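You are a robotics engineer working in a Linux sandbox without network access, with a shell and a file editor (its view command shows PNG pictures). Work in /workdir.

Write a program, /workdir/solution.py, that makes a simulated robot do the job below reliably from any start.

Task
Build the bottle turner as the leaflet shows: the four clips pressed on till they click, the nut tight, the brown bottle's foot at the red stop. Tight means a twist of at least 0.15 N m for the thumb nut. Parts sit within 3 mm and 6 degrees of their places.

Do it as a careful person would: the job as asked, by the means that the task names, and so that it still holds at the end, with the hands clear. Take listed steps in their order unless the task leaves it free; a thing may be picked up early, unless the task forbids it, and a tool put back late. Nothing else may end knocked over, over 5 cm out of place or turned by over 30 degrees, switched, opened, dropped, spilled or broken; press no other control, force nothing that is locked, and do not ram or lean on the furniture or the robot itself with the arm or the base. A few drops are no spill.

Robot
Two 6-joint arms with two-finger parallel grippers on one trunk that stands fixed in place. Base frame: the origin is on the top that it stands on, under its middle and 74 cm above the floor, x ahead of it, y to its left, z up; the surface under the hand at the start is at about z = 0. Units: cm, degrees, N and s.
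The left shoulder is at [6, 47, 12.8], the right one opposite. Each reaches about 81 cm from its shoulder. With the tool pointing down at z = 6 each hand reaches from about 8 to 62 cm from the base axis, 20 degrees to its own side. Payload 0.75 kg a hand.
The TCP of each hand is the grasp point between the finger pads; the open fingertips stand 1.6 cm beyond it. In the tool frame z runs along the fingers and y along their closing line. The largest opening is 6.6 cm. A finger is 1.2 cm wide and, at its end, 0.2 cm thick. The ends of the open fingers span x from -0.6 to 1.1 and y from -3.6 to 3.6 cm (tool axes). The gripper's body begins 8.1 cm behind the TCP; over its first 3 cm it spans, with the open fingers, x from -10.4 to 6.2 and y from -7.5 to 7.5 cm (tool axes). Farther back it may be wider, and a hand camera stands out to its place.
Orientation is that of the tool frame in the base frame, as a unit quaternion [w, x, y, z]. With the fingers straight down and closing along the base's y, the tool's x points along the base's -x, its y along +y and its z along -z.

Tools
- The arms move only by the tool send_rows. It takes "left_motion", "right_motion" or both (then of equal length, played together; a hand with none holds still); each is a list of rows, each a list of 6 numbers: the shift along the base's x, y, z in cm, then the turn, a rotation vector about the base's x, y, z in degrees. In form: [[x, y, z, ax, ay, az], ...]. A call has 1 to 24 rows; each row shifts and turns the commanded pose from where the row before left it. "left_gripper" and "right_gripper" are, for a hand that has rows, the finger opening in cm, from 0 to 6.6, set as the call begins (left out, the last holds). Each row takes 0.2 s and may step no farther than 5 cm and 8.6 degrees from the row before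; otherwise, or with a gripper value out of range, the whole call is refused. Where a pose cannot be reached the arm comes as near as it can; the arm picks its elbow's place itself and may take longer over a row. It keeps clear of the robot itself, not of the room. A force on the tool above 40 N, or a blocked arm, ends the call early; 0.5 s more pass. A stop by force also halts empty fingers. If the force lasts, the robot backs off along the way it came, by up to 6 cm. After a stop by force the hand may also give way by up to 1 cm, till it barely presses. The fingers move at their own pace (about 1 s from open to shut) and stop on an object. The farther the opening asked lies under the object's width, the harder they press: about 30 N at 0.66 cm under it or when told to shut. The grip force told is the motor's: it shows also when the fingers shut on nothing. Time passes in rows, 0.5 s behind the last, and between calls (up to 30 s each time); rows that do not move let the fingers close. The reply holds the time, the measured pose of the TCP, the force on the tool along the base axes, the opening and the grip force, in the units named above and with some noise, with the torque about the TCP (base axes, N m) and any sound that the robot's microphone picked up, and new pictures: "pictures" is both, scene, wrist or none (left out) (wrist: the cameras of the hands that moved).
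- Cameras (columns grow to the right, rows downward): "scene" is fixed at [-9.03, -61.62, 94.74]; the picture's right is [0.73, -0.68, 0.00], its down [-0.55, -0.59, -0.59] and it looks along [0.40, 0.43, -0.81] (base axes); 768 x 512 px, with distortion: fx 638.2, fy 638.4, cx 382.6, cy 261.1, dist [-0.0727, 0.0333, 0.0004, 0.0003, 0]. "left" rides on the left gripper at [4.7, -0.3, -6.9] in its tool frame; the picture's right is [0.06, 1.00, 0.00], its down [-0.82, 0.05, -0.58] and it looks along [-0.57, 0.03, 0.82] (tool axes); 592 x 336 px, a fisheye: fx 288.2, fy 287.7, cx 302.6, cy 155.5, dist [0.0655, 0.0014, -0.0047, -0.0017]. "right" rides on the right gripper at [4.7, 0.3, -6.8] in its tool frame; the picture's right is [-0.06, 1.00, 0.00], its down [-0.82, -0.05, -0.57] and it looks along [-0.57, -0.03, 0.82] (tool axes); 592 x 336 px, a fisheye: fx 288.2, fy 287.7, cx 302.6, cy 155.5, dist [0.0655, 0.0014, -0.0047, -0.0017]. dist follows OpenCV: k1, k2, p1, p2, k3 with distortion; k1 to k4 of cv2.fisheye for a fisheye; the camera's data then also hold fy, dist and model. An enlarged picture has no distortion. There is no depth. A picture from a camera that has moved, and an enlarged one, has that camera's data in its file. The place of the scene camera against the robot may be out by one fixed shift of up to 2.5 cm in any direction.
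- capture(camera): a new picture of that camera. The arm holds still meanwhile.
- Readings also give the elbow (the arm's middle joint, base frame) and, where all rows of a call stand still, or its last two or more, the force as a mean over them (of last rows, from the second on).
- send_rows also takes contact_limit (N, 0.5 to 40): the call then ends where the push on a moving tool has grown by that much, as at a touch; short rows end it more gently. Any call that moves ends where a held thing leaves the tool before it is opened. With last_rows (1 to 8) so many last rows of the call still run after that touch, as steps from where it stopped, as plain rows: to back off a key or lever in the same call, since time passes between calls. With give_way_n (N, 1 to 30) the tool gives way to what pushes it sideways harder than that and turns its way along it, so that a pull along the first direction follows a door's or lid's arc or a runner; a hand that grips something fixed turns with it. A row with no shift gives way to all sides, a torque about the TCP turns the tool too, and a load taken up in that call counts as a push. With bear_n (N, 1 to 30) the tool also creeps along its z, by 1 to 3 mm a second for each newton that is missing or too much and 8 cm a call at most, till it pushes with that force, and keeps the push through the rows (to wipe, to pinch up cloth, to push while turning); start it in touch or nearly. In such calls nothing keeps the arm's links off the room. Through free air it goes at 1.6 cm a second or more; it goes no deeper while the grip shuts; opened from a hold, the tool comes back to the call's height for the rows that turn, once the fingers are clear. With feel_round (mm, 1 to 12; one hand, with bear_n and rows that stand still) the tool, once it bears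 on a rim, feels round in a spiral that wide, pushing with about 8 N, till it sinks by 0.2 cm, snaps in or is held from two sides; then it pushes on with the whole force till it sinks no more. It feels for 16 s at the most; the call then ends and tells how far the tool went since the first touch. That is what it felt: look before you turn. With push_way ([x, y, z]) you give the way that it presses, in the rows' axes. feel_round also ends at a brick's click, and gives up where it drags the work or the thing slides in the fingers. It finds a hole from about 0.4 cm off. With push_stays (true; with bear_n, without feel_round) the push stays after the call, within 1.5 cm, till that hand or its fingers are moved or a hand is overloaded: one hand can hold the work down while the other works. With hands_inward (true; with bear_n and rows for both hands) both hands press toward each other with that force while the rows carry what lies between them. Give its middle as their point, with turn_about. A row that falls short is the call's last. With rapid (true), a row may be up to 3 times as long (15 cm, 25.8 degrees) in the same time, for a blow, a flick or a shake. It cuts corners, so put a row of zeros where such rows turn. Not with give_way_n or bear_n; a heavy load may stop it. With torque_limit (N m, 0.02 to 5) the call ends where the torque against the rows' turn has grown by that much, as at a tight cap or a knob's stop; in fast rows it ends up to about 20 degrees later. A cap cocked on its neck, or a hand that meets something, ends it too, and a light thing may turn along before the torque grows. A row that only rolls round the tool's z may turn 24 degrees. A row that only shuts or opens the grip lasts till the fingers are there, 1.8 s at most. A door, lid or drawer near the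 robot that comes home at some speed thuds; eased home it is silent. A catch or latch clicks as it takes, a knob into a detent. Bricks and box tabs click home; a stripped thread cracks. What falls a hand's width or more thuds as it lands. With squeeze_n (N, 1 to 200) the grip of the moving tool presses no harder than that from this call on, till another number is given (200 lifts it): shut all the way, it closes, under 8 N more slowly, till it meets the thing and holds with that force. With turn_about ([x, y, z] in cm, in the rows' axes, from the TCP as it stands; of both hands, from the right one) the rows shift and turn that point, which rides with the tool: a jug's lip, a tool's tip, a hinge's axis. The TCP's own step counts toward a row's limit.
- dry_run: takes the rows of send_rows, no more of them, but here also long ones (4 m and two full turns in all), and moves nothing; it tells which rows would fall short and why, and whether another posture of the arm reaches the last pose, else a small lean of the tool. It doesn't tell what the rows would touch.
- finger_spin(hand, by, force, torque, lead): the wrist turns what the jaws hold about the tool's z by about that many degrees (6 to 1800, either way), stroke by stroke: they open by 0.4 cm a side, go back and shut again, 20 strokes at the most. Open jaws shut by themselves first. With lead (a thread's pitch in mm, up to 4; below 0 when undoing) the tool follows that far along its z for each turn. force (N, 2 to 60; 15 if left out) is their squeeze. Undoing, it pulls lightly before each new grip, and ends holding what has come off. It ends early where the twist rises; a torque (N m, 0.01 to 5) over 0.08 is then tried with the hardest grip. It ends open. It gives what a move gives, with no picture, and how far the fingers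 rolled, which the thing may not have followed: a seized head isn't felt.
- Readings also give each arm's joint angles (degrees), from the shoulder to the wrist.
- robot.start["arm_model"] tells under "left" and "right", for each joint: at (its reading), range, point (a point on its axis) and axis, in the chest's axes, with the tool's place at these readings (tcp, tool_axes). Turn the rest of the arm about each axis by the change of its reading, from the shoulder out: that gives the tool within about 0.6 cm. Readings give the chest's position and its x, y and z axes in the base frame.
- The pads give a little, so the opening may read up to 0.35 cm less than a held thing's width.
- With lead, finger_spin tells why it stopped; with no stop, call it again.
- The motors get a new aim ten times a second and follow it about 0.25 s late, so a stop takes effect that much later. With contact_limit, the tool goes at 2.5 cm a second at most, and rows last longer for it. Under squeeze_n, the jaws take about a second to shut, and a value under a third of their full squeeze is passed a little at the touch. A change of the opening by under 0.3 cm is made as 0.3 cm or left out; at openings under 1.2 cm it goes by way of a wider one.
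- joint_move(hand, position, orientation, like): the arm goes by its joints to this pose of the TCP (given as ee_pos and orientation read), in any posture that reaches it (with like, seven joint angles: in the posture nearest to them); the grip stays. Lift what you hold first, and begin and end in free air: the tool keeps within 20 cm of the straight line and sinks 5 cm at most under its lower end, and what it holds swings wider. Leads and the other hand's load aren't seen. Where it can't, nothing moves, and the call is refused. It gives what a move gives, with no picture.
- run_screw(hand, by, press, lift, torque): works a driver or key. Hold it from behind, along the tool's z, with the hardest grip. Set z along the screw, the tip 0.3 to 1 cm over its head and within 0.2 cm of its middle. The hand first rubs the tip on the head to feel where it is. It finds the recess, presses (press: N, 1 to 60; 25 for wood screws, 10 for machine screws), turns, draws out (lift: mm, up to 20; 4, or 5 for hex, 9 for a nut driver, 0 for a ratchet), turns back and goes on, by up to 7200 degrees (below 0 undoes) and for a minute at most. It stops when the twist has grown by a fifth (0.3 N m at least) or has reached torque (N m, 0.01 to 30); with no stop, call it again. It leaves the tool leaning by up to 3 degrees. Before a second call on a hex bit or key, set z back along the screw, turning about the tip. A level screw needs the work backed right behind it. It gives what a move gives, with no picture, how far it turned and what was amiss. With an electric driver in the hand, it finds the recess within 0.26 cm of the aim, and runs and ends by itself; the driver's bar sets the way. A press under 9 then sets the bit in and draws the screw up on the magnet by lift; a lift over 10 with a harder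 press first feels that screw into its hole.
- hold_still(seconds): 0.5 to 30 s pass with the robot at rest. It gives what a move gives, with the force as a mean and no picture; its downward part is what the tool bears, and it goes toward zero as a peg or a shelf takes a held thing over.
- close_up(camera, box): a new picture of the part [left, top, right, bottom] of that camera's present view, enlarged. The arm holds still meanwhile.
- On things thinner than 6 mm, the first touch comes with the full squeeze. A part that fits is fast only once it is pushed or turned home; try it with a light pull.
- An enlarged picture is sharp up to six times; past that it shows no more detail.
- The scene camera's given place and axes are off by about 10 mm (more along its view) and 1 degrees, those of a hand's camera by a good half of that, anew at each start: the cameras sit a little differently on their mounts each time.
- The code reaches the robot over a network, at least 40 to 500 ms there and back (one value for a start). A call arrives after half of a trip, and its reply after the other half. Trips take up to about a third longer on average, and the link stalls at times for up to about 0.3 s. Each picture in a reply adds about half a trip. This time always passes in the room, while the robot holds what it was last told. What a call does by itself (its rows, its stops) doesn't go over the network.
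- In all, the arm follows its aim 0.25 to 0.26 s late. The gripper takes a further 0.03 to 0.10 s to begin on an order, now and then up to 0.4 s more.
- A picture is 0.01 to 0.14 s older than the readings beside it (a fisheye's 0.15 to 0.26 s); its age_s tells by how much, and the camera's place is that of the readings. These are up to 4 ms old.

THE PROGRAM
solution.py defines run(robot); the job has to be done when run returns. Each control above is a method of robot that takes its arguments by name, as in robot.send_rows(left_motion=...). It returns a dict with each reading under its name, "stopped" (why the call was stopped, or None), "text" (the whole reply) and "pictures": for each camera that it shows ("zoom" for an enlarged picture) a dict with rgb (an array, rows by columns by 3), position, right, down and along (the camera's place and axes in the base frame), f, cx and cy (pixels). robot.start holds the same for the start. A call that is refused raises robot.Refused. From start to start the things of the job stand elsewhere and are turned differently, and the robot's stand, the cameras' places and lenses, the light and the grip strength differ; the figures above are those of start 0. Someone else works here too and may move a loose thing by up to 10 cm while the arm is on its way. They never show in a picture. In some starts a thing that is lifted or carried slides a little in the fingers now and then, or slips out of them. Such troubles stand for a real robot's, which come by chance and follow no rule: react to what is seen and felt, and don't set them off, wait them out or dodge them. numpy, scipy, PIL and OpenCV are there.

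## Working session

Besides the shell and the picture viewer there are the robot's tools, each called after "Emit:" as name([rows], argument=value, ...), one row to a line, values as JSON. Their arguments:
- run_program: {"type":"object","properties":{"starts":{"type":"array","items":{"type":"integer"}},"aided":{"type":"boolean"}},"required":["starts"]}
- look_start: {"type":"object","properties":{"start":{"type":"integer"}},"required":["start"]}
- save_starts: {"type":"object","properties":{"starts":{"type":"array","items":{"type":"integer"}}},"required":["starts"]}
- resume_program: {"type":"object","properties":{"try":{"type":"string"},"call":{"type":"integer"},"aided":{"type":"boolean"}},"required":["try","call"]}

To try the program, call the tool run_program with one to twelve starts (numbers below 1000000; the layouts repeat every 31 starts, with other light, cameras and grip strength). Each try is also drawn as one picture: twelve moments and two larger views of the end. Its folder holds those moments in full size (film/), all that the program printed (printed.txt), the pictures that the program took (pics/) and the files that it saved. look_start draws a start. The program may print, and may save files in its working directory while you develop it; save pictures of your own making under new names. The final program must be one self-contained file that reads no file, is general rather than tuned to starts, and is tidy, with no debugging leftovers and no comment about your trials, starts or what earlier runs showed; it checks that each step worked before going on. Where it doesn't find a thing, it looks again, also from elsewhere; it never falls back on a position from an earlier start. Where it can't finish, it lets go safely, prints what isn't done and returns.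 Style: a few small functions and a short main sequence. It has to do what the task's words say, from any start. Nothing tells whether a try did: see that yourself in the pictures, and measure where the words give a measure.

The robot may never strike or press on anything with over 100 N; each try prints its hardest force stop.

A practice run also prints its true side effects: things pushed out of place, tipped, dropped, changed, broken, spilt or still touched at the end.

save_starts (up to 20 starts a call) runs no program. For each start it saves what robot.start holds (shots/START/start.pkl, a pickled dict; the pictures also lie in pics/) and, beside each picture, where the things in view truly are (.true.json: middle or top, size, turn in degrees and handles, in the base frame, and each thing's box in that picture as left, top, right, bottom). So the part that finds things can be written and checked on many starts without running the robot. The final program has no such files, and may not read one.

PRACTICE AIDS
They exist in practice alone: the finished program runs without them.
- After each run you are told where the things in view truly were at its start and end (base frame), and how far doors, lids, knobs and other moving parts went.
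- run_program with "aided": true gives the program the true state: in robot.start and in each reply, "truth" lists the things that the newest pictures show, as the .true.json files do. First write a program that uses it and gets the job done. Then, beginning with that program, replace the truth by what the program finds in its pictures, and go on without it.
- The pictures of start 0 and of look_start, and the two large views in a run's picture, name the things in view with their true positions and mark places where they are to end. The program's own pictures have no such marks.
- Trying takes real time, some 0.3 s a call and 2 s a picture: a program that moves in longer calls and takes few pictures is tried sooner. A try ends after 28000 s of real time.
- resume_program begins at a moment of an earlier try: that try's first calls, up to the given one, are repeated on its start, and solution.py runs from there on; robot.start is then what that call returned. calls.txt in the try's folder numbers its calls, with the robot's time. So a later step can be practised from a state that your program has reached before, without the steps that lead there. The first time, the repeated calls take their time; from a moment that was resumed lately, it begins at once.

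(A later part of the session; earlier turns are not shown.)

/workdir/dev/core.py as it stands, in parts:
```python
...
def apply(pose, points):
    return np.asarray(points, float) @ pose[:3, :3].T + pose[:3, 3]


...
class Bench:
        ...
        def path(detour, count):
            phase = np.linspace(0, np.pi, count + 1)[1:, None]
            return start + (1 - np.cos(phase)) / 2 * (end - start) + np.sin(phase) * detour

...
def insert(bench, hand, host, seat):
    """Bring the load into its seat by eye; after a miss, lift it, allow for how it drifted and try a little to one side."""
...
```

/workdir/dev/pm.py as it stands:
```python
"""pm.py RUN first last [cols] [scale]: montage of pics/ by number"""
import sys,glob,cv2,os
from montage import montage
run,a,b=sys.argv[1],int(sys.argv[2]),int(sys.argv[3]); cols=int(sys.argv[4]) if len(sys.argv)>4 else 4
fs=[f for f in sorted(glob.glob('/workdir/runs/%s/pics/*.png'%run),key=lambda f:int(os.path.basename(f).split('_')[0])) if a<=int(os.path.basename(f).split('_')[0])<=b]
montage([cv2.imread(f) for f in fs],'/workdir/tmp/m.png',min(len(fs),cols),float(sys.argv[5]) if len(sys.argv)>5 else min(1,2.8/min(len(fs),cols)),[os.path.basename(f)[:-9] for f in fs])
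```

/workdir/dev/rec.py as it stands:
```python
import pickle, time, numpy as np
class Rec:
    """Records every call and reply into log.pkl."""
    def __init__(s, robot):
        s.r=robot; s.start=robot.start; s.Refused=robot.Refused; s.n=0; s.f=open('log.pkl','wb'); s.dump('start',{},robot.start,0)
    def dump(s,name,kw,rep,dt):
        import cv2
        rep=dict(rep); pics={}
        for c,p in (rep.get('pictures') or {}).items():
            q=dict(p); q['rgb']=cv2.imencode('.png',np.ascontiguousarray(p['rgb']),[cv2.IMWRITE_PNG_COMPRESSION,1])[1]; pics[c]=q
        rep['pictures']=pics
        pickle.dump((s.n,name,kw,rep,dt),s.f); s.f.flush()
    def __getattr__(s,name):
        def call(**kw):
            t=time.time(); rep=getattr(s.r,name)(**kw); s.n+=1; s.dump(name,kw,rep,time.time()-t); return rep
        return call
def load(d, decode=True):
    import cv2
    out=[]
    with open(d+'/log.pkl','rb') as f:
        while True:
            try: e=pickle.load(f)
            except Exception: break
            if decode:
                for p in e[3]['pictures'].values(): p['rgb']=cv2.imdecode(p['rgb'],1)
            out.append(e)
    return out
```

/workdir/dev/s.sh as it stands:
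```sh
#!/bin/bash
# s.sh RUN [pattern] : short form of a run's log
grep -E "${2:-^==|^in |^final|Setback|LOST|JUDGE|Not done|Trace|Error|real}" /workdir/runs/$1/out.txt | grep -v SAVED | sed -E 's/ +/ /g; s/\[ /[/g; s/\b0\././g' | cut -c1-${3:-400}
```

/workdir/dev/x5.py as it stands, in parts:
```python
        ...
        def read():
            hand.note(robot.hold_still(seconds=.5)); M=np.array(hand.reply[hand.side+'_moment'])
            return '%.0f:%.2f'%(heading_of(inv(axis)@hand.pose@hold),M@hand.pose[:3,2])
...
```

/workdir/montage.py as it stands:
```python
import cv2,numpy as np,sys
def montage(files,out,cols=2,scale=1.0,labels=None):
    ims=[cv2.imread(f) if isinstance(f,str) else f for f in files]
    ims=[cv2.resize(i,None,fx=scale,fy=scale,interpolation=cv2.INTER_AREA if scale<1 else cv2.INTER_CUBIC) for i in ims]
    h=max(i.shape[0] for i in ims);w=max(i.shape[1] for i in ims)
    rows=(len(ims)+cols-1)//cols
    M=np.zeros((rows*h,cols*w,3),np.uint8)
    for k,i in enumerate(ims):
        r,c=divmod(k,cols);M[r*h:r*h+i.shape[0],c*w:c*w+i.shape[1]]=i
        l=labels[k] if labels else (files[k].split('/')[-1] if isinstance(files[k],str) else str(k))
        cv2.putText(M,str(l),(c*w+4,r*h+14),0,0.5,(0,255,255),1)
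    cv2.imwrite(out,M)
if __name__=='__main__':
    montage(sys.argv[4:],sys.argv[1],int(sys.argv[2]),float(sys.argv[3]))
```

Emit:
run_program(starts=[302,303,304,305,306,307], aided=true)

```text
start 302: the program ran to its end; ended at 1012 s after 560 calls; force stops 0; side effects: none; picture: runs/065_start302/film.png
truly, at the start (base frame, cm): turner base middle [29.0, 4.9, 2.3], turned -99.0 degrees; bearing block middle [18.0, 36.8, 2.5], turned -116.0 degrees; bearing block middle [28.6, 36.9, 2.5], turned -93.0 degrees; bearing block middle [31.6, 33.1, 2.5], turned -92.0 degrees; bearing block middle [33.9, 24.4, 2.5], turned -92.0 degrees; roller middle [43.3, 36.1, 2.3], turned -78.0 degrees; roller middle [49.6, 37.4, 2.3], turned -78.0 degrees; small brown bottle middle [43.6, -28.3, 3.7], turned -95.0 degrees; stop peg middle [34.5, -25.1, 4.7], turned 87.0 degrees; hopper post middle [34.1, -31.8, 7.2], turned -93.0 degrees; hopper arm middle [24.0, -34.7, 0.6], turned 171.0 degrees; sand hopper middle [33.7, -39.6, 3.7], turned 87.0 degrees; catch pan middle [20.2, -21.8, 1.5], turned -67.0 degrees; bearing clip middle [20.7, 47.9, 0.7], turned -56.0 degrees; bearing clip middle [23.4, 38.9, 0.7], turned -85.0 degrees; bearing clip middle [12.9, 28.6, 0.7], turned -111.0 degrees
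truly, at the end (base frame, cm): turner base middle [29.0, 4.9, 2.3], turned -99.0 degrees; bearing block middle [26.6, 18.9, 3.7], turned -99.0 degrees; bearing block middle [31.7, 18.1, 3.7], turned -99.0 degrees; bearing block middle [23.9, 2.3, 3.7], turned -99.0 degrees; bearing block middle [29.1, 1.5, 3.7], turned -99.0 degrees; roller middle [30.3, 9.8, 5.4], turned -99.0 degrees; roller middle [25.2, 10.5, 5.4], turned -99.0 degrees; small brown bottle middle [43.6, -28.3, 3.7], turned -95.0 degrees; stop peg middle [28.7, 16.1, 5.4], turned -177.0 degrees; hopper post middle [34.1, -31.8, 7.2], turned -93.0 degrees; hopper arm middle [24.0, -34.7, 0.6], turned 171.0 degrees; sand hopper middle [33.7, -39.6, 3.7], turned 87.0 degrees; catch pan middle [20.2, -21.8, 1.5], turned -67.0 degrees; bearing clip middle [29.1, 1.5, 6.0], turned -99.0 degrees; bearing clip middle [31.7, 18.1, 6.0], turned 81.0 degrees; bearing clip middle [26.6, 18.9, 6.0], turned 80.0 degrees

start 303: the program ran to its end; ended at 1042 s after 466 calls; force stops 0; side effects: none; picture: runs/065_start303/film.png
truly, at the start (base frame, cm): turner base middle [35.2, -3.2, 2.3], turned -78.0 degrees; bearing block middle [28.6, 37.8, 2.5], turned -107.0 degrees; bearing block middle [30.5, 31.9, 2.5], turned -101.0 degrees; bearing block middle [19.5, 25.2, 2.5], turned -70.0 degrees; bearing block middle [17.5, 5.1, 2.5], turned -124.0 degrees; roller middle [41.0, 32.1, 2.3], turned -119.0 degrees; roller middle [46.6, 29.0, 2.3], turned -119.0 degrees; small brown bottle middle [57.9, -40.1, 3.7], turned -54.0 degrees; stop peg middle [34.9, -35.3, 4.7], turned 91.0 degrees; hopper post middle [35.1, -42.0, 7.2], turned -89.0 degrees; hopper arm middle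 [25.4, -48.7, 0.6], turned 171.0 degrees; sand hopper middle [35.3, -49.8, 3.7], turned 91.0 degrees; catch pan middle [20.9, -27.8, 1.5], turned -57.0 degrees; bearing clip middle [14.3, 30.6, 0.7], turned -109.0 degrees; bearing clip middle [26.2, 27.8, 0.7], turned -119.0 degrees; bearing clip middle [30.7, 18.5, 0.7], turned -93.0 degrees
truly, at the end (base frame, cm): turner base middle [35.2, -3.2, 2.3], turned -78.0 degrees; bearing block middle [27.9, 8.9, 3.7], turned -78.0 degrees; bearing block middle [31.5, -7.5, 3.7], turned -78.0 degrees; bearing block middle [32.9, 10.0, 3.7], turned -78.0 degrees; bearing block middle [36.5, -6.4, 3.7], turned -78.0 degrees; roller middle [34.8, 1.8, 5.4], turned 103.0 degrees; roller middle [29.7, 0.7, 5.4], turned 102.0 degrees; small brown bottle middle [57.9, -40.1, 3.7], turned -54.0 degrees; stop peg middle [30.9, 7.1, 5.4], turned 154.0 degrees; hopper post middle [35.1, -42.1, 7.2], turned -88.0 degrees; hopper arm middle [25.4, -48.7, 0.6], turned 171.0 degrees; sand hopper middle [35.3, -49.9, 3.7], turned 92.0 degrees; catch pan middle [20.9, -27.8, 1.5], turned -57.0 degrees; bearing clip middle [32.9, 10.0, 6.0], turned 102.0 degrees; bearing clip middle [21.5, 22.4, 0.7], turned -122.0 degrees; bearing clip middle [27.9, 8.9, 6.0], turned -78.0 degrees

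start 304: the program ran to its end; ended at 1149 s after 548 calls; force stops 0; side effects: none; picture: runs/065_start304/film.png
truly, at the start (base frame, cm): turner base middle [36.2, 6.9, 2.3], turned -65.0 degrees; bearing block middle [30.7, 46.4, 2.5], turned -60.0 degrees; bearing block middle [19.3, 41.2, 2.5], turned -116.0 degrees; bearing block middle [28.4, 36.9, 2.5], turned -125.0 degrees; bearing block middle [29.4, 29.1, 2.5], turned -86.0 degrees; roller middle [39.7, 37.8, 2.3], turned -75.0 degrees; roller middle [45.9, 39.5, 2.3], turned -75.0 degrees; small brown bottle middle [54.1, -31.9, 3.7], turned -83.0 degrees; stop peg middle [34.1, -19.4, 4.7], turned 95.0 degrees; hopper post middle [34.7, -26.1, 7.2], turned -85.0 degrees; hopper arm middle [27.0, -37.9, 0.6], turned -176.0 degrees; sand hopper middle [35.4, -33.8, 3.7], turned 95.0 degrees; catch pan middle [14.8, -15.1, 1.5], turned -121.0 degrees; bearing clip middle [18.0, 46.4, 0.7], turned -57.0 degrees; bearing clip middle [31.3, 32.6, 0.7], turned -85.0 degrees; bearing clip middle [20.2, 35.5, 0.7], turned -117.0 degrees
truly, at the end (base frame, cm): turner base middle [36.2, 6.8, 2.3], turned -65.0 degrees; bearing block middle [33.4, 1.8, 3.7], turned -65.0 degrees; bearing block middle [26.4, 17.2, 3.7], turned -65.0 degrees; bearing block middle [31.1, 19.3, 3.7], turned 115.0 degrees; bearing block middle [38.1, 4.0, 3.7], turned -65.0 degrees; roller middle [34.6, 11.6, 5.4], turned -66.0 degrees; roller middle [30.0, 9.4, 5.4], turned -65.0 degrees; small brown bottle middle [54.1, -31.9, 3.7], turned -83.0 degrees; stop peg middle [29.8, 16.0, 5.4], turned -173.0 degrees; hopper post middle [34.7, -26.1, 7.2], turned -85.0 degrees; hopper arm middle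 [27.0, -37.9, 0.6], turned -176.0 degrees; sand hopper middle [35.4, -33.8, 3.7], turned 95.0 degrees; catch pan middle [14.8, -15.1, 1.5], turned -121.0 degrees; bearing clip middle [33.4, 1.8, 6.0], turned 116.0 degrees; bearing clip middle [26.4, 17.2, 6.0], turned -65.0 degrees; bearing clip middle [31.1, 19.3, 6.0], turned 116.0 degrees

start 305: the program ran to its end; ended at 1537 s after 716 calls; force stops 0; side effects: none; picture: runs/065_start305/film.png
truly, at the start (base frame, cm): turner base middle [36.8, 4.5, 2.3], turned -104.0 degrees; bearing block middle [30.1, 50.4, 2.5], turned -88.0 degrees; bearing block middle [32.0, 43.5, 2.5], turned -92.0 degrees; bearing block middle [32.7, 34.5, 2.5], turned -104.0 degrees; bearing block middle [17.4, 24.7, 2.5], turned -84.0 degrees; roller middle [47.1, 38.0, 2.3], turned -78.0 degrees; roller middle [53.4, 39.4, 2.3], turned -78.0 degrees; small brown bottle middle [50.7, -32.2, 3.7], turned -126.0 degrees; stop peg middle [33.8, -20.7, 4.7], turned 89.0 degrees; hopper post middle [33.7, -27.4, 7.2], turned -91.0 degrees; hopper arm middle [23.2, -32.1, 0.6], turned -146.0 degrees; sand hopper middle [33.6, -35.2, 3.7], turned 89.0 degrees; catch pan middle [18.5, -12.5, 1.5], turned -70.0 degrees; bearing clip middle [23.2, 48.6, 0.7], turned -86.0 degrees; bearing clip middle [15.0, 36.5, 0.7], turned -77.0 degrees; bearing clip middle [12.7, 23.3, 0.7], turned -118.0 degrees
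truly, at the end (base frame, cm): turner base middle [36.8, 4.5, 2.3], turned -104.0 degrees; bearing block middle [36.5, 1.1, 3.7], turned -104.0 degrees; bearing block middle [31.5, 2.3, 3.7], turned -104.0 degrees; bearing block middle [40.6, 17.4, 3.7], turned -104.0 degrees; bearing block middle [35.6, 18.6, 3.7], turned -104.0 degrees; roller middle [38.6, 9.4, 5.4], turned -104.0 degrees; roller middle [33.5, 10.5, 5.4], turned -104.0 degrees; small brown bottle middle [50.7, -32.2, 3.7], turned -126.0 degrees; stop peg middle [37.5, 15.7, 5.4], turned -173.0 degrees; hopper post middle [33.6, -27.4, 7.2], turned -90.0 degrees; hopper arm middle [23.2, -32.1, 0.6], turned -146.0 degrees; sand hopper middle [33.6, -35.2, 3.7], turned 90.0 degrees; catch pan middle [18.5, -12.5, 1.5], turned -70.0 degrees; bearing clip middle [31.5, 2.3, 6.0], turned -104.0 degrees; bearing clip middle [36.5, 1.1, 6.0], turned -105.0 degrees; bearing clip middle [35.6, 18.6, 6.0], turned 76.0 degrees

start 306: the program ran to its end; ended at 1180 s after 563 calls; force stops 0; side effects: none; picture: runs/065_start306/film.png
truly, at the start (base frame, cm): turner base middle [34.5, 1.5, 2.3], turned -97.0 degrees; bearing block middle [26.3, 50.1, 2.5], turned -76.0 degrees; bearing block middle [18.8, 26.4, 2.5], turned -108.0 degrees; bearing block middle [35.4, 26.1, 2.5], turned -123.0 degrees; bearing block middle [32.5, 22.3, 2.5], turned -92.0 degrees; roller middle [43.8, 38.8, 2.3], turned -88.0 degrees; roller middle [50.2, 39.1, 2.3], turned -88.0 degrees; small brown bottle middle [46.4, -36.5, 3.7], turned -87.0 degrees; stop peg middle [33.0, -24.7, 4.7], turned 98.0 degrees; hopper post middle [33.9, -31.3, 7.2], turned -82.0 degrees; hopper arm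 middle [23.4, -33.4, 0.6], turned -151.0 degrees; sand hopper middle [34.9, -39.1, 3.7], turned 98.0 degrees; catch pan middle [13.0, -8.2, 1.5], turned -106.0 degrees; bearing clip middle [37.2, 35.3, 0.7], turned -117.0 degrees; bearing clip middle [18.0, 33.3, 0.7], turned -87.0 degrees; bearing clip middle [21.5, 37.4, 0.7], turned -99.0 degrees
truly, at the end (base frame, cm): turner base middle [34.5, 1.5, 2.3], turned -97.0 degrees; bearing block middle [31.7, 15.4, 3.7], turned -97.0 degrees; bearing block middle [34.7, -1.9, 3.7], turned -97.0 degrees; bearing block middle [36.9, 14.8, 3.7], turned -97.0 degrees; bearing block middle [29.5, -1.3, 3.7], turned -97.0 degrees; roller middle [35.7, 6.4, 5.4], turned -98.0 degrees; roller middle [30.6, 7.0, 5.4], turned -97.0 degrees; small brown bottle middle [46.4, -36.5, 3.7], turned -87.0 degrees; stop peg middle [33.9, 12.7, 5.4], turned 143.0 degrees; hopper post middle [33.8, -31.4, 7.2], turned -82.0 degrees; hopper arm middle [23.4, -33.4, 0.6], turned -151.0 degrees; sand hopper middle [34.9, -39.1, 3.7], turned 98.0 degrees; catch pan middle [13.0, -8.2, 1.5], turned -106.0 degrees; bearing clip middle [29.5, -1.3, 6.0], turned 82.0 degrees; bearing clip middle [34.7, -1.9, 6.0], turned 83.0 degrees; bearing clip middle [36.9, 14.8, 6.0], turned 83.0 degrees

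start 307: the program ran to its end; ended at 988 s after 547 calls; force stops 0; side effects: none; picture: runs/065_start307/film.png
truly, at the start (base frame, cm): turner base middle [37.4, 1.4, 2.3], turned -88.0 degrees; bearing block middle [32.0, 43.1, 2.5], turned -114.0 degrees; bearing block middle [36.0, 35.4, 2.5], turned -80.0 degrees; bearing block middle [29.6, 20.8, 2.5], turned -61.0 degrees; bearing block middle [19.2, 27.7, 2.5], turned -81.0 degrees; roller middle [47.3, 39.8, 2.3], turned -118.0 degrees; roller middle [52.9, 36.8, 2.3], turned -118.0 degrees; small brown bottle middle [55.1, -33.6, 3.7], turned -86.0 degrees; stop peg middle [33.3, -21.5, 4.7], turned 99.0 degrees; hopper post middle [34.3, -28.1, 7.2], turned -81.0 degrees; hopper arm middle [26.1, -28.5, 0.6], turned -173.0 degrees; sand hopper middle [35.5, -35.8, 3.7], turned 99.0 degrees; catch pan middle [17.2, -20.1, 1.5], turned -61.0 degrees; bearing clip middle [20.9, 49.3, 0.7], turned -82.0 degrees; bearing clip middle [26.8, 37.0, 0.7], turned -72.0 degrees; bearing clip middle [25.2, 31.2, 0.7], turned -86.0 degrees
truly, at the end (base frame, cm): turner base middle [37.4, 1.4, 2.3], turned -88.0 degrees; bearing block middle [32.9, -2.1, 3.7], turned 92.0 degrees; bearing block middle [37.6, 14.8, 3.7], turned -88.0 degrees; bearing block middle [32.4, 14.7, 3.7], turned 92.0 degrees; bearing block middle [38.1, -2.0, 3.7], turned -88.0 degrees; roller middle [37.9, 6.4, 5.4], turned 92.0 degrees; roller middle [32.7, 6.3, 5.4], turned 92.0 degrees; small brown bottle middle [55.1, -33.6, 3.7], turned -86.0 degrees; stop peg middle [35.1, 12.4, 5.4], turned 150.0 degrees; hopper post middle [34.3, -28.1, 7.2], turned -81.0 degrees; hopper arm middle [26.1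, -28.5, 0.6], turned -173.0 degrees; sand hopper middle [35.5, -35.9, 3.7], turned 99.0 degrees; catch pan middle [17.2, -20.1, 1.5], turned -61.0 degrees; bearing clip middle [32.9, -2.1, 6.0], turned -87.0 degrees; bearing clip middle [38.1, -2.0, 6.0], turned -88.0 degrees; bearing clip middle [32.4, 14.7, 6.0], turned -88.0 degrees
```

```bash
cd /workdir; for s in 302 303 304 305 306 307; do echo "--- $s"; dev/s.sh 065_start$s "^== (DROP|FELL|set)|Setback|JUDGE|Not done|Trace|Error|snap" 130 | grep -v "slipped out\|sink" | sed -E 's/^ press ([0-9]+).*snap/click \1/; s/JUDGE.*//' | tr '\n' '|'; echo; done
```

```text
--- 302
== DROP lift clip [24.14 31.5 3.77 .29 -.19 -68.71] 284|== FELL bearing clip [23.4, 38.9, .7] -85.0 0|click 32|click 36|== DROP lie clip [32.04 36.02 3.38 38.32 14.4 -65.82] 413|== FELL bearing clip [29.5, 39.4, .7] -140.0 180|LOST clip [31.78 36.17 12.13] None heard: snap|Setback: the clip lies otherwise than it seemed.|click 22|== set down clip [24. 27. 1.45]|== set down clip [16. 18. .]|click 27|Not done: dev stop. Still to fit: bottle, hopper, hopper post, hopper arm, thumb nut, catch pan||
--- 303
== DROP lie clip [23.96 18.02 3.43 -23.88 30.31 -13.12] 303|== FELL bearing clip [30.7, 18.5, .7] -93.0 0|click 22|Setback: the clip isn't where it was.|== DROP lift clip [21.05 22.19 3.89 -.46 .02 -123.52] 368|== FELL bearing clip [21.3, 22.6, .7] -122.0 0|LOST clip [21.19 21.9 13.84] None heard: snap|click 22|Setback: the fingers missed the clip.|Setback: the clip lies otherwise than it seemed.|Setback: the clip lies otherwise than it seemed.|Setback: the clip lies otherwise than it seemed.|Setback: the clip lies otherwise than it seemed.|Setback: the clip lies otherwise than it seemed.|Setback: the clip lies otherwise than it seemed.|Setback: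 the clip lies otherwise than it seemed.|Not done: the clip lies otherwise than it seemed. Still to fit: bottle, hopper, hopper post, hopper arm, thumb nut, catch pan, cli||
--- 304
== DROP lie clip [23.88 27.09 3.38 -33.34 26.15 -38.32] 291|== FELL bearing clip [20.2, 35.5, .7] -117.0 0|click 22|click 22|== set down clip [16. 9. .]|click 22|== DROP lie clip [24.03 27.03 3.33 -68.46 14.64 -152.72] 452|== FELL bearing clip [26.4, 17.2, 6.0] -65.0 0|LOST clip [23.62 27.19 12.22] None heard: snap|== set down clip [16. 18. 1.45]|== set down clip [16. 18. .]|click 27|Not done: dev stop. Still to fit: bottle, hopper, hopper post, hopper arm, thumb nut, catch pan||
--- 305
== DROP lift bearing block [32.33 43.44 4.17 .41 -.62 -91.57] 111|== FELL bearing block [32.0, 43.6, 2.5] -101.0 0|== set down stop peg [33.66 -20.88 .5 ]|Setback: the stop peg needs another grip.|Setback: the stop peg can't be brought to its place as it is held.|== set down stop peg [33.66 -20.88 .5 ]|Setback: the hand was held up on its way.|== set down stop peg [33.66 -20.88 .5 ]|Setback: the hand was held up on its way.|== DROP lift clip [19.86 17.78 3.97 -.43 -.47 -81.37] 393|== FELL bearing clip [12.7, 23.3, .7] -118.0 0|click 22|Setback: the clip isn't where it was.|== DROP lift clip [16.96 31.2 3.9 -.2 -.35 -74.07] 459|== FELL bearing clip [19.8, 20.8, .7] 105.0 180|LOST clip [16.97 31.02 14.07] None heard: snap|click 27|Setback: the clip isn't where it was.|Setback: the clip lies otherwise than it seemed.|== set down clip [24. 27. .]|click 22|== set down clip [24. 18. 1.45]|== set down clip [24. 9. 1.45]|== set down clip [24. 9. .]|Setback: a clip didn't click.|click 27|Not done: dev stop. Still to fit: bottle, hopper, hopper post, hopper arm, thumb nut, catch pan||
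--- 306
click 22|== DROP lie clip [23.91 26.99 3.39 -47.38 -39.19 -130.15] 316|== FELL bearing clip [25.5, 30.0, .7] 45.0 180|LOST clip [23.39 27.18 12.51] None heard: snap|click 27|== DROP lie clip [31.91 35.97 3.43 21.84 37.93 13.68] 382|== FELL bearing clip [28.7, 36.6, .7] -129.0 180|LOST clip [31.77 36.14 12.29] None heard: snap|== set down clip [16. 18. 1.45]|== set down clip [16. 27. .]|click 22|== set down clip [24. 27. 1.45]|== set down clip [16. 18. .]|click 22|Not done: dev stop. Still to fit: bottle, hopper, hopper post, hopper arm, thumb nut, catch pan||
--- 307
== DROP lie bearing block [23.98 8.98 3.7 -58.18 10.84 59.21] 55|== FELL bearing block [23.3, 8.4, .7] 75.0 90|== set down bearing block [24. 9. .7]|== DROP lift clip [27.15 37.08 3.79 -.1 -.6 -71.66] 347|== FELL bearing clip [26.9, 37.1, .7] -71.0 0|click 27|click 22|== DROP lift clip [21.22 49.5 3.71 .44 -.3 -82.17] 442|== FELL bearing clip [24.1, 48.5, .7] -129.0 0|LOST clip [21.45 49.61 13.76] None heard: snap|click 22|Setback: the clip lies otherwise than it seemed.|click 22|Not done: dev stop. Still to fit: bottle, hopper, hopper post, hopper arm, thumb nut, catch pan||
```

```bash
cd /workdir; awk '/fingers missed/{f=1} {L[NR]=$0} f&&!p{for(i=NR-14;i<NR;i++)print L[i];p=1} f' runs/065_start303/out.txt | sed -E 's/ +/ /g' | cut -c1-130 | head -50; echo; awk '/take stop peg/{f=1} /take roller/{f=0} f' runs/065_start305/out.txt | grep -E "^==|Setback|^held|^grip|settle|^in " | sed -E 's/ +/ /g' | cut -c1-130
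```

```text
base 1.00 0.99 0.27 0.04 [-0.04 -0.01 0.03 -0.02 -0.19 -0.07]
host 0.73 0.61 298 0.02 [ 0. -0.04 -0.06 0.55 1.97 0.7 ]
 touch [ 0.06 0.07 0.08 0.22 -0.27 0.08]
 press 8 [-0.01 0.05 -0.01] [ 0.07 0.09 -0.01] [3.6, -5.0, 6.0] 
 press 16 [-0.06 0.14 -0.02] [ 0.4 0.11 -0.1 ] [-4.4, 5.4, 7.9] 
 press 22 [-0.09 0.18 -0.14] [ 0.53 0.44 -0.23] [-1.3, 5.0, 12.4] heard: snap
== SAVED 419 11 fit_clip 778.3 426.2
== take clip left cost 3.8 lean -54 1.4 3.0 [19.54 19.66 1.4 ] 778.3 419
see 0.58 0.58 164 [-0.15 0.11 -0.18 0.11 -0.08 0.31]
 settle 1 [-0.05 -0. -0.08]
see 0.55 0.54 201 [ 0.01 -0.05 0.09 -0.02 -0.05 -0.07]
 settle 1 [-0.04 0.01 0.1 ]
 settle 1 [-0.11 0.01 -0.07]
grip 2.41 31.2 None
Setback: the fingers missed the clip.
== take clip left cost 4.8 lean -54 1.4 4.699999999999999 [21.25 22.29 1.4 ] 829.9 430
see 0.49 0.51 245 [ 0.01 -0.12 -0.16 -0.06 -0.23 1.07]
Setback: the clip lies otherwise than it seemed.
== take clip left cost 1.5 lean 18 2.9 4.5 [21.2 22.16 0. ] 872.5 435
see 0.65 0.57 287 [ 0.18 -0.09 -0.06 -0.09 0.04 -0.72]
Setback: the clip lies otherwise than it seemed.
== take clip left cost 1.6 lean 90 2.9 4.5 [21.65 21.88 0.7 ] 882.8 439
see 0.33 0.31 247 [-0.76 -0.44 0.15 -0.1 0.22 0.85]
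Setback: the clip lies otherwise than it seemed.
== take clip left cost 2.5 lean 18 2.9 4.5 [21.24 22.09 0. ] 923.4 443
see 0.62 0.57 294 [ 0.11 -0.04 -0.1 0.06 -0.1 -0.1 ]
Setback: the clip lies otherwise than it seemed.
== take clip left cost 2.0 lean 77 2.9 4.5 [20.32 22.67 0.7 ] 934.1 447
see 0.19 0.21 251 [-0.16 -0.71 -0.01 -0.13 0. -2.96]
Setback: the clip lies otherwise than it seemed.
== take clip left cost 3.1 lean -17 2.9 4.5 [21.46 22.05 0. ] 977.8 452
see 1.00 0.76 230 [-0.13 -0.08 -0.18 0. 0.07 -0.13]
Setback: the clip lies otherwise than it seemed.
== take clip left cost 4.3 lean -54 1.4 3.0 [19.4 19.57 1.4 ] 988.5 456
see 0.55 0.52 128 [ 0.05 0.22 -0.23 0.13 -0.17 0.15]
Setback: the clip lies otherwise than it seemed.
Not done: the clip lies otherwise than it seemed. Still to fit: bottle, hopper, hopper post, hopper arm, thumb nut, catch pan, cli
JUDGE(mm) 15 bloc 0,-0,0 y0 t0; bloc 0,1,0 y0 t0; bloc 0,-1,0 y0 t0; bloc 0,0,0 y0 t0; roll 0,0,0 y1 t11; roll 0,0,0 y0 t11; bott 
real 1084 s

== take stop peg right cost 2.7 lean 36 1.8 3.4000000000000004 [ 33.66 -20.88 0.5 ] 203.6 225
 settle 1 [ 0.02 -0.07 0. ]
 settle 1 [ 0.03 0.05 -0.06]
 settle 1 [-0.11 -0.01 -0.02]
grip 1.62 [ 0.09 -0.03 -0.03 -0.21 -0.03 0. ]
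== insert stop peg effort inf 237
== set down stop peg [ 33.66 -20.88 0.5 ]
held 0.75 0.75 104 [ 0.06 0. -0.17 0.03 0.4 -0.42] 
 settle 1 [ 0.06 -0.08 -0. ]
Setback: the stop peg needs another grip.
== take stop peg right cost 2.7 lean 36 1.8 3.4000000000000004 [ 33.66 -20.88 0.5 ] 513.8 247
 settle 1 [-0.04 -0.03 -0.03]
 settle 1 [0.05 0.03 0.13]
 settle 1 [-0.01 -0.07 -0.04]
grip 1.62 [ 0.03 -0.05 0.03 -0.06 0.14 0.15]
== insert stop peg effort 1.3 256
held 0.71 0.71 94 [ 0.06 0.03 -0.22 -0.08 0.14 -0.35] 
held 0.71 0.70 96 [ 0.03 -0.01 -0.01 -0.13 0.27 -0.42] 
held 0.71 0.71 96 [-0.04 -0. 0.03 -0.19 -0.38 -0.3 ] 
 settle 1 [-0.03 0.05 -0.28]
held 0.68 0.68 130 [-0.03 0.02 -0.03 -0.29 -0.49 -0.13] 
in [-0.26 0.02 1.14 -0.09 -0.15 0.43] [0. 0. 0.]
Setback: the stop peg can't be brought to its place as it is held.
== insert stop peg effort inf 279
== set down stop peg [ 33.66 -20.88 0.5 ]
held 0.75 0.75 131 [-0.11 0.01 0.1 -0.26 -1.01 -0.11] 
Setback: the hand was held up on its way.
== insert stop peg effort inf 286
== set down stop peg [ 33.66 -20.88 0.5 ]
held 0.74 0.74 137 [ 0.04 -0.05 -0.35 0.2 1.92 -0.48] 
Setback: the hand was held up on its way.
== insert stop peg effort 1.3 292
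held 0.56 0.62 161 [ 0.67 -0.2 -0.83 0.97 9.01 -1.99] [-0.13 -0.19 0.06 -1.34 0.85 -0.06]
held 0.70 0.70 114 [ 0.11 0.01 -0.11 -0.12 1.12 -0. ] 
held 0.71 0.71 114 [ 0. 0. -0. -0.1 0.09 -0.07] 
 settle 0 [ 0. -0.07 0.25]
held 0.70 0.70 137 [-0.24 0.16 0.23 -0.7 -2.9 1.51] 
in [ 0.11 0.03 -0. 1.04 -2.81 -0.96] [0. 0. 0.]
== SAVED 316 7 mount 476.9 644.3
```

```bash
cd /workdir/dev; python3 pm.py 065_start303 419 460 4; sed -n 1,60p aid.py | cut -c1-200; grep -c "needs another grip" ../runs/0[4-6]*/out.txt | grep -v ":0"; grep -h "effort" ../runs/0[4-6]*/out.txt | grep inf | cut -d' ' -f3,4 | sort | uniq -c
```

```text
import sys; sys.path[:0]=['/workdir/dev','/workdir']
from rec import Rec
import core
from core import *
np.set_printoptions(precision=2,suppress=True,linewidth=220)
KINDS={'stop peg':PEG,'bearing block':BLOCK,'roller':ROLLER,'bearing clip':CLIP,'hopper post':POST,'catch pan':PAN,'small brown bottle':BOTTLE,'hopper arm':ARM,'sand hopper':HOPPER}
def tw(T): return gap(np.eye(4),T)
def setup(robot):
    sys.stdout=open('out.txt','w',buffering=1)
    return Rec(robot)
def from_truth(bench,T):
    b=[t for t in T if t['name']=='turner base'][0]; B=frame([*b['centre'][:2],0],[0,0,b['yaw']]); C=bench.base.pose@inv(B); print('world shift',tw(C))
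    for t in T:
        if t['name'] in KINDS: k=KINDS[t['name']]; bench.add(k,C@frame([*t['centre'][:2],0],[0,0,t['yaw']])@k.rests[0])
def of(bench,kind): return [t for t in bench.things if t.kind is kind]
def compare(bench,T):
    b=[t for t in T if t['name']=='turner base'][0]; B=frame([*b['centre'][:2],0],[0,0,b['yaw']]); C=bench.base.pose@inv(B); print('world shift',tw(C))
    for t in T:
        if t['name'] in KINDS:
            k=KINDS[t['name']]; G=C@frame([*t['centre'][:2],0],[0,0,t['yaw']])@k.rests[0]
            ds=[gap(G,th.pose) for th in of(bench,k) if th.pose is not None]; print('  ',t['name'],min(ds,key=lambda d:np.linalg.norm(d[:2]))[[0,1,5]] if ds else None)

import pickle,os,glob
ALL={k.name:k for k in vars(core).values() if isinstance(k,Kind)}; ALL.update({k.name+'/s':k.support for k in list(ALL.values()) if k.support})
NAME={id(k):n for n,k in ALL.items()}
def save(bench,robot,tag,extra=None):
    H=[{k:v for k,v in vars(h).items() if k not in('robot','reply','load')} for h in bench.hands]
    for d,h in zip(H,bench.hands): d['load']=bench.things.index(h.load) if h.load else None
    T=[(NAME[id(t.kind)],{k:v for k,v in vars(t).items() if k!='kind'}) for t in bench.things]
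    H[0]['wall']=bench.left_wall; pickle.dump((H,T,bench.things.index(bench.base),extra),open('state_%d.pkl'%robot.n,'wb')); print('== SAVED',robot.n,tag,bench.hands[0].reply['clock'],bench.hands[1].r
def restore(robot,path):
    H,T,b,extra=pickle.load(open(path,'rb')); bench=Bench.__new__(Bench); bench.robot=robot; bench.hands=[]; bench.things=[]
    for n,d in T:
        t=Thing(ALL[n],None); vars(t).update(d); bench.things.append(t)
        if "stance" not in d and t.seat is not None: t.stance=t.seat
    for d in H: h=Hand.__new__(Hand); vars(h).update(d); h.robot=robot; h.load=None if d['load'] is None else bench.things[d['load']]; h.reply={'clock':0,'stopped':None}; bench.hands.append(h)
    bench.base=bench.things[b]; bench.easel=bench.things[b+1]; bench.left_wall=H[0].get('wall',56.5 if 'start5/' in path else 66.5); return bench,extra
def truth_rel(h,name):
    T=h.robot.capture(camera='scene')['truth']; b=[t for t in T if t['name']=='turner base']
    for t in T:
        if t['name']==name and b:
            B=frame([*b[0]['centre'][:2],0],[0,0,b[0]['yaw']]); c=apply(inv(B),t['centre'])
            if abs(c[0])<17 and abs(c[1])<9: print('   TRUE',name,c,t['yaw']-b[0]['yaw'],t['tilt'],t['foot_top_z'])
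../runs/045_start108/out.txt:1
../runs/046_start112/out.txt:1
../runs/046_start114/out.txt:1
../runs/046_start117/out.txt:1
../runs/049_start129/out.txt:1
../runs/049_start130/out.txt:1
../runs/049_start135/out.txt:1
../runs/054_start139/out.txt:1
../runs/054_start145/out.txt:1
../runs/055_start148/out.txt:1
../runs/058_start166/out.txt:1
../runs/062_start300/out.txt:1
../runs/064_start205/out.txt:1
../runs/065_start305/out.txt:1
     12 clip effort
      1 hopper arm
      3 stop peg
```

View /workdir/tmp/m.png

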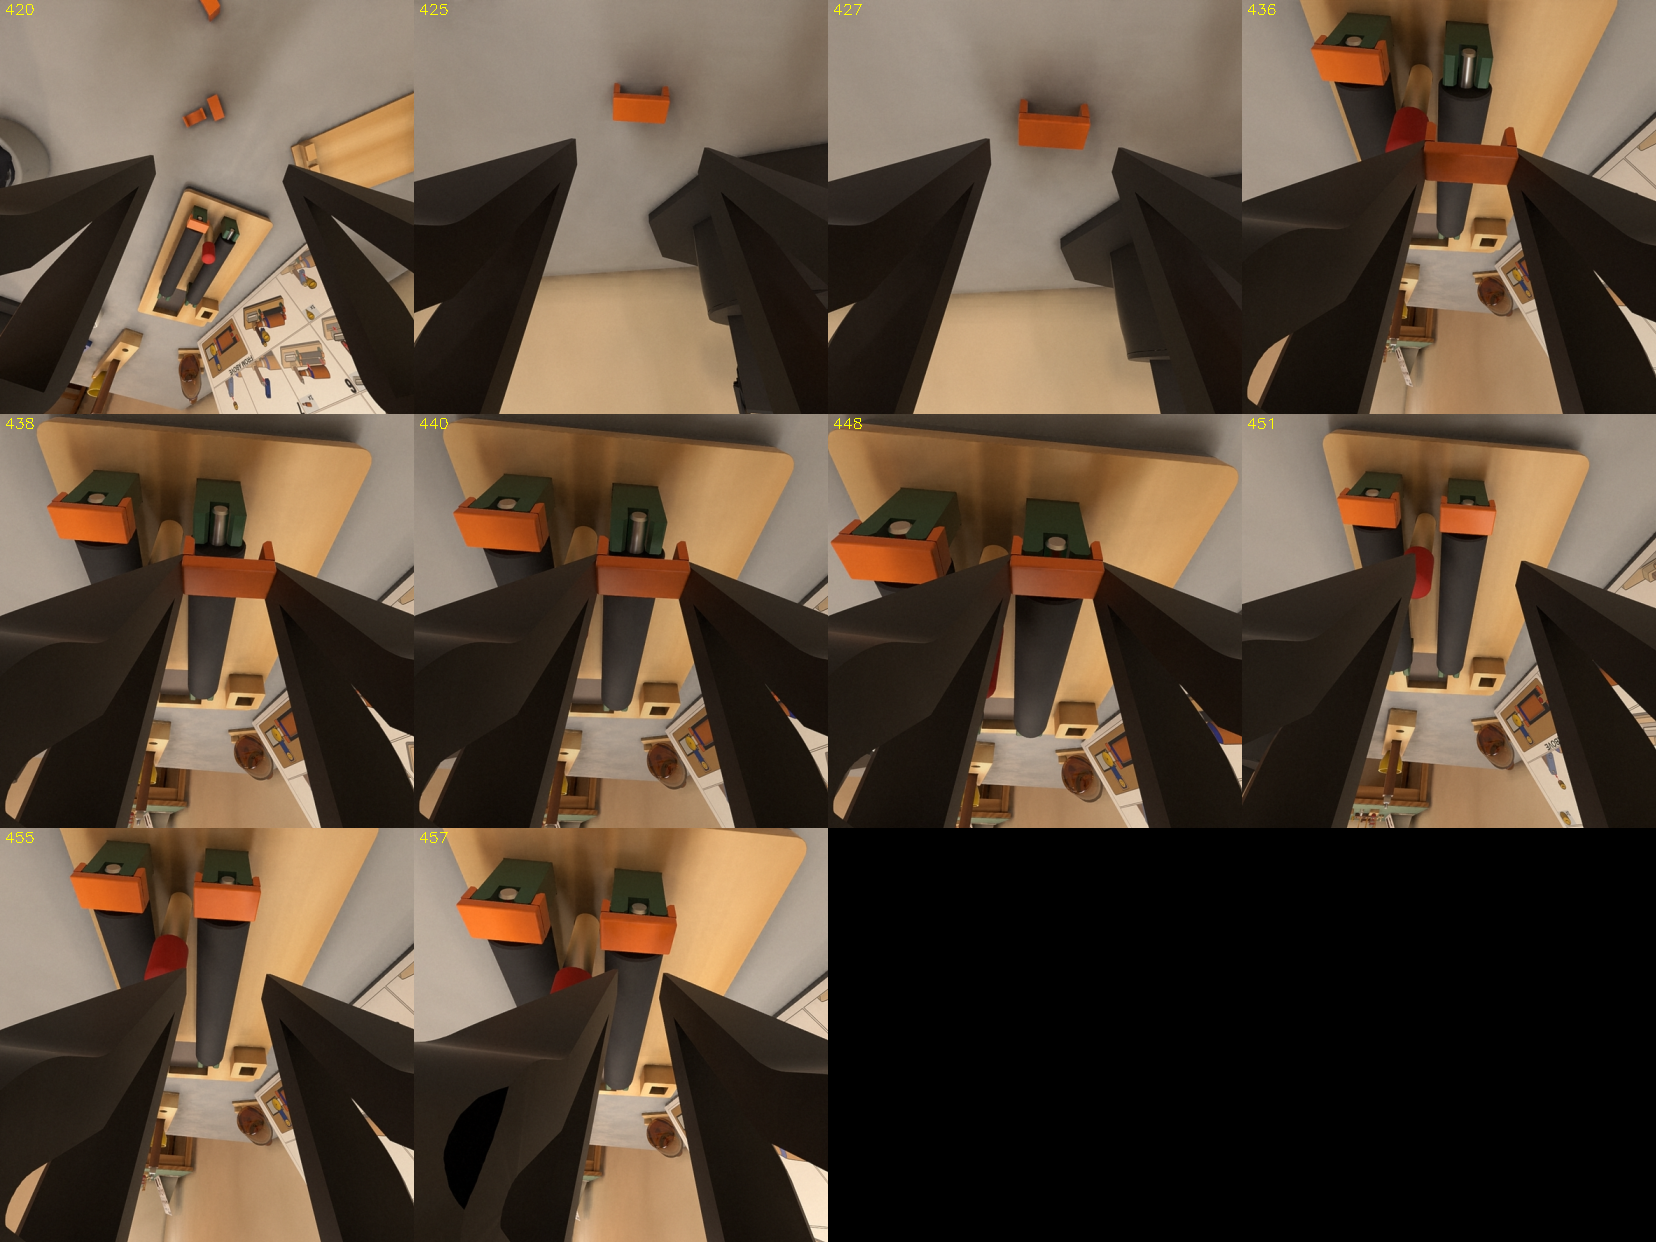

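```bash
cd /workdir/dev; cat > c15.py <<'E'
from aid import *
import collections
f=open('../runs/065_start303/fits.pkl','rb'); F=collections.defaultdict(list)
while True:
    try: r=pickle.load(f)
    except EOFError: break
    if r[1]=='clip' and r[0]>=420: F[r[0]].append(r)
for n,v in F.items():
    print(n,len(v))
    for r in [v[0]]+sorted(v[1:],key=lambda r:-r[4])[:3]: print('    %.2f'%r[4],apply(r[3],[0,0,.7]),'up',r[3][:3,2].round(1))
E
python3 c15.py | tail -42; python3 - <<'E'
import glob,os,cv2,sys
sys.path.insert(0,'/workdir')
from montage import montage
fs=sorted(glob.glob('/workdir/runs/065_start303/pics/*zoom.png'))[-8:]
montage([cv2.imread(f)[40:340,146:446] for f in fs],'/workdir/tmp/m.png',4,1.2,[os.path.basename(f)[:-9] for f in fs])
E
```

```text
    0.59 [19.36 19.72  0.52] up [-0. -0.  1.]
    0.58 [20.57 21.63  0.23] up [-0.5 -0.8 -0. ]
425 13
    0.54 [19.4  19.71  0.61] up [ 0.  0. -1.]
    0.51 [19.39 19.68  0.6 ] up [-0.9  0.5 -0. ]
    0.49 [19.36 19.65  0.62] up [-0. -0.  1.]
    0.49 [19.36 19.65  0.62] up [-0. -0.  1.]
434 13
    0.51 [21.26 22.17  0.54] up [ 0. -0. -1.]
    0.62 [21.2  22.16  0.55] up [-0.  0.  1.]
    0.62 [21.2  22.16  0.55] up [-0.  0.  1.]
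    0.58 [21.22 22.16  0.55] up [-0.5 -0.8 -0. ]
438 13
    0.57 [21.38 22.07  0.64] up [0. 0. 1.]
    0.75 [21.06 22.25  0.69] up [-0.8  0.5 -0. ]
    0.63 [19.52 19.79  0.76] up [-0. -0. -1.]
    0.54 [21.35 22.01  0.57] up [-0.5 -0.8 -0. ]
442 15
    0.31 [20.29 21.8   0.85] up [-0.9  0.5  0. ]
    0.69 [21.24 22.09  0.62] up [-0.  0.  1.]
    0.69 [21.24 22.09  0.62] up [-0.  0.  1.]
    0.54 [21.23 22.1   0.51] up [ 0. -0. -1.]
446 13
    0.57 [21.35 22.05  0.6 ] up [-0. -0.  1.]
    0.74 [20.92 22.32  0.71] up [ 0.9 -0.5 -0. ]
    0.69 [19.51 19.83  0.67] up [-0. -0. -1.]
    0.54 [21.33 22.02  0.55] up [-0.5 -0.8 -0. ]
451 15
    0.21 [20.74 21.58  0.69] up [ 0.8 -0.5  0. ]
    0.78 [21.46 22.04  0.64] up [-0. -0.  1.]
    0.78 [21.46 22.04  0.64] up [-0. -0.  1.]
    0.63 [21.48 22.06  0.58] up [ 0.  0. -1.]
455 13
    0.76 [21.34 21.96  0.52] up [ 0. -0.  1.]
    0.89 [19.4  19.57  0.74] up [-0. -0. -1.]
    0.64 [21.33 21.96  0.5 ] up [-0. -0. -1.]
    0.64 [21.33 21.96  0.5 ] up [-0. -0. -1.]
460 13
    0.52 [19.45 19.79  0.47] up [ 0.  0. -1.]
    0.79 [19.41 19.82  0.5 ] up [-0. -0.  1.]
    0.76 [19.33 19.59  0.38] up [-0. -0.  1.]
    0.54 [19.59 20.36  0.76] up [ 0.9 -0.4  0. ]
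```

View /workdir/tmp/m.png

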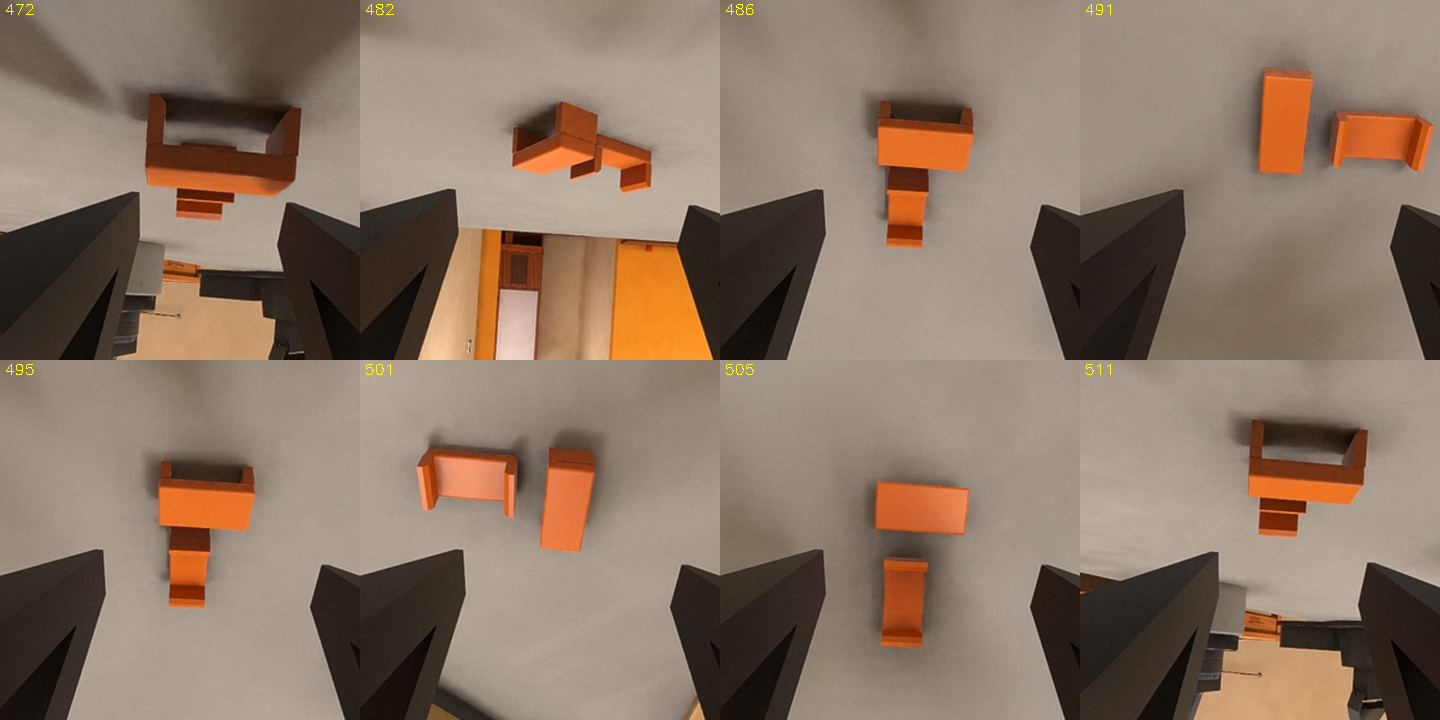

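```bash
cd /workdir/dev; cat > c16.py <<'E'
from tools import *
import glob,re,collections
st=collections.defaultdict(list)
for f in sorted(glob.glob('../runs/05[458]*/out.txt'))+sorted(glob.glob('../runs/062*/out.txt')):
    t=open(f).read(); log=load(f[:-8]); N={e[0]:e for e in log}
    for m in re.finditer(r'== take (.*?) (left|right) cost (\S+) lean (\S+) [^\n]*\n(?:(?!== take).)*?== insert \1 effort (\S+) (\d+)\n(.*?)(?=\n== |\Z)',t,re.S):
        k,side,cost,lean,eff,n,body=m.groups(); n=int(n)
        J=np.array([N[i][3][side+'_joint angles'] for i in range(n+2,n+9) if i in N and side+'_joint angles' in N[i][3]])
        st[k].append((J[:,3].min(),J[:,5].min(),J[:,5].max(),float(cost),int(lean),eff,"can't be brought" in body,f.split('/')[2]))
for k,v in st.items():
    e=np.array([r[0] for r in v]); print(k,len(v),'elbow pct',np.percentile(e,[0,5,25,50]).round(0),'bend max',max(r[2] for r in v))
    for r in v:
        if r[6] or r[5]=='inf': print('    ',r)
print(log[0][3]['arm_model']['left']['range'])
E
python3 c16.py
```

```text
bearing block 168 elbow pct [42. 49. 61. 77.] bend max 103.1
stop peg 42 elbow pct [29. 33. 39. 46.] bend max 86.2
roller 85 elbow pct [41. 48. 57. 79.] bend max 104.5
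clip 172 elbow pct [20. 38. 58. 78.] bend max 95.6
     (np.float64(21.3), np.float64(64.7), np.float64(88.2), 3.0, 18, '1.7', True, '054_start139')
     (np.float64(23.3), np.float64(64.5), np.float64(88.7), 2.1, 18, '1.2', True, '055_start148')
     (np.float64(25.8), np.float64(56.9), np.float64(82.4), 2.2, 24, '0.9', True, '058_start166')
     (np.float64(20.4), np.float64(64.3), np.float64(89.7), 2.6, 18, '1.3', True, '062_start300')
catch pan 42 elbow pct [50. 55. 70. 77.] bend max 87.4
hopper post 42 elbow pct [42. 43. 45. 49.] bend max 95.5
bottle 42 elbow pct [38. 41. 48. 51.] bend max 92.7
hopper arm 44 elbow pct [25. 36. 41. 49.] bend max 103.4
     (np.float64(50.9), np.float64(80.5), np.float64(95.4), 1.2, 6, '0.3', True, '054_start145')
thumb nut 43 elbow pct [23. 33. 41. 45.] bend max 102.6
hopper 43 elbow pct [39. 42. 51. 55.] bend max 101.5
[[-175.0, 175.0], [-104.0, 70.0], [0.0, 0.0], [2.0, 178.0], [-175.0, 175.0], [-105.0, 126.0], [-175.0, 175.0]]
```

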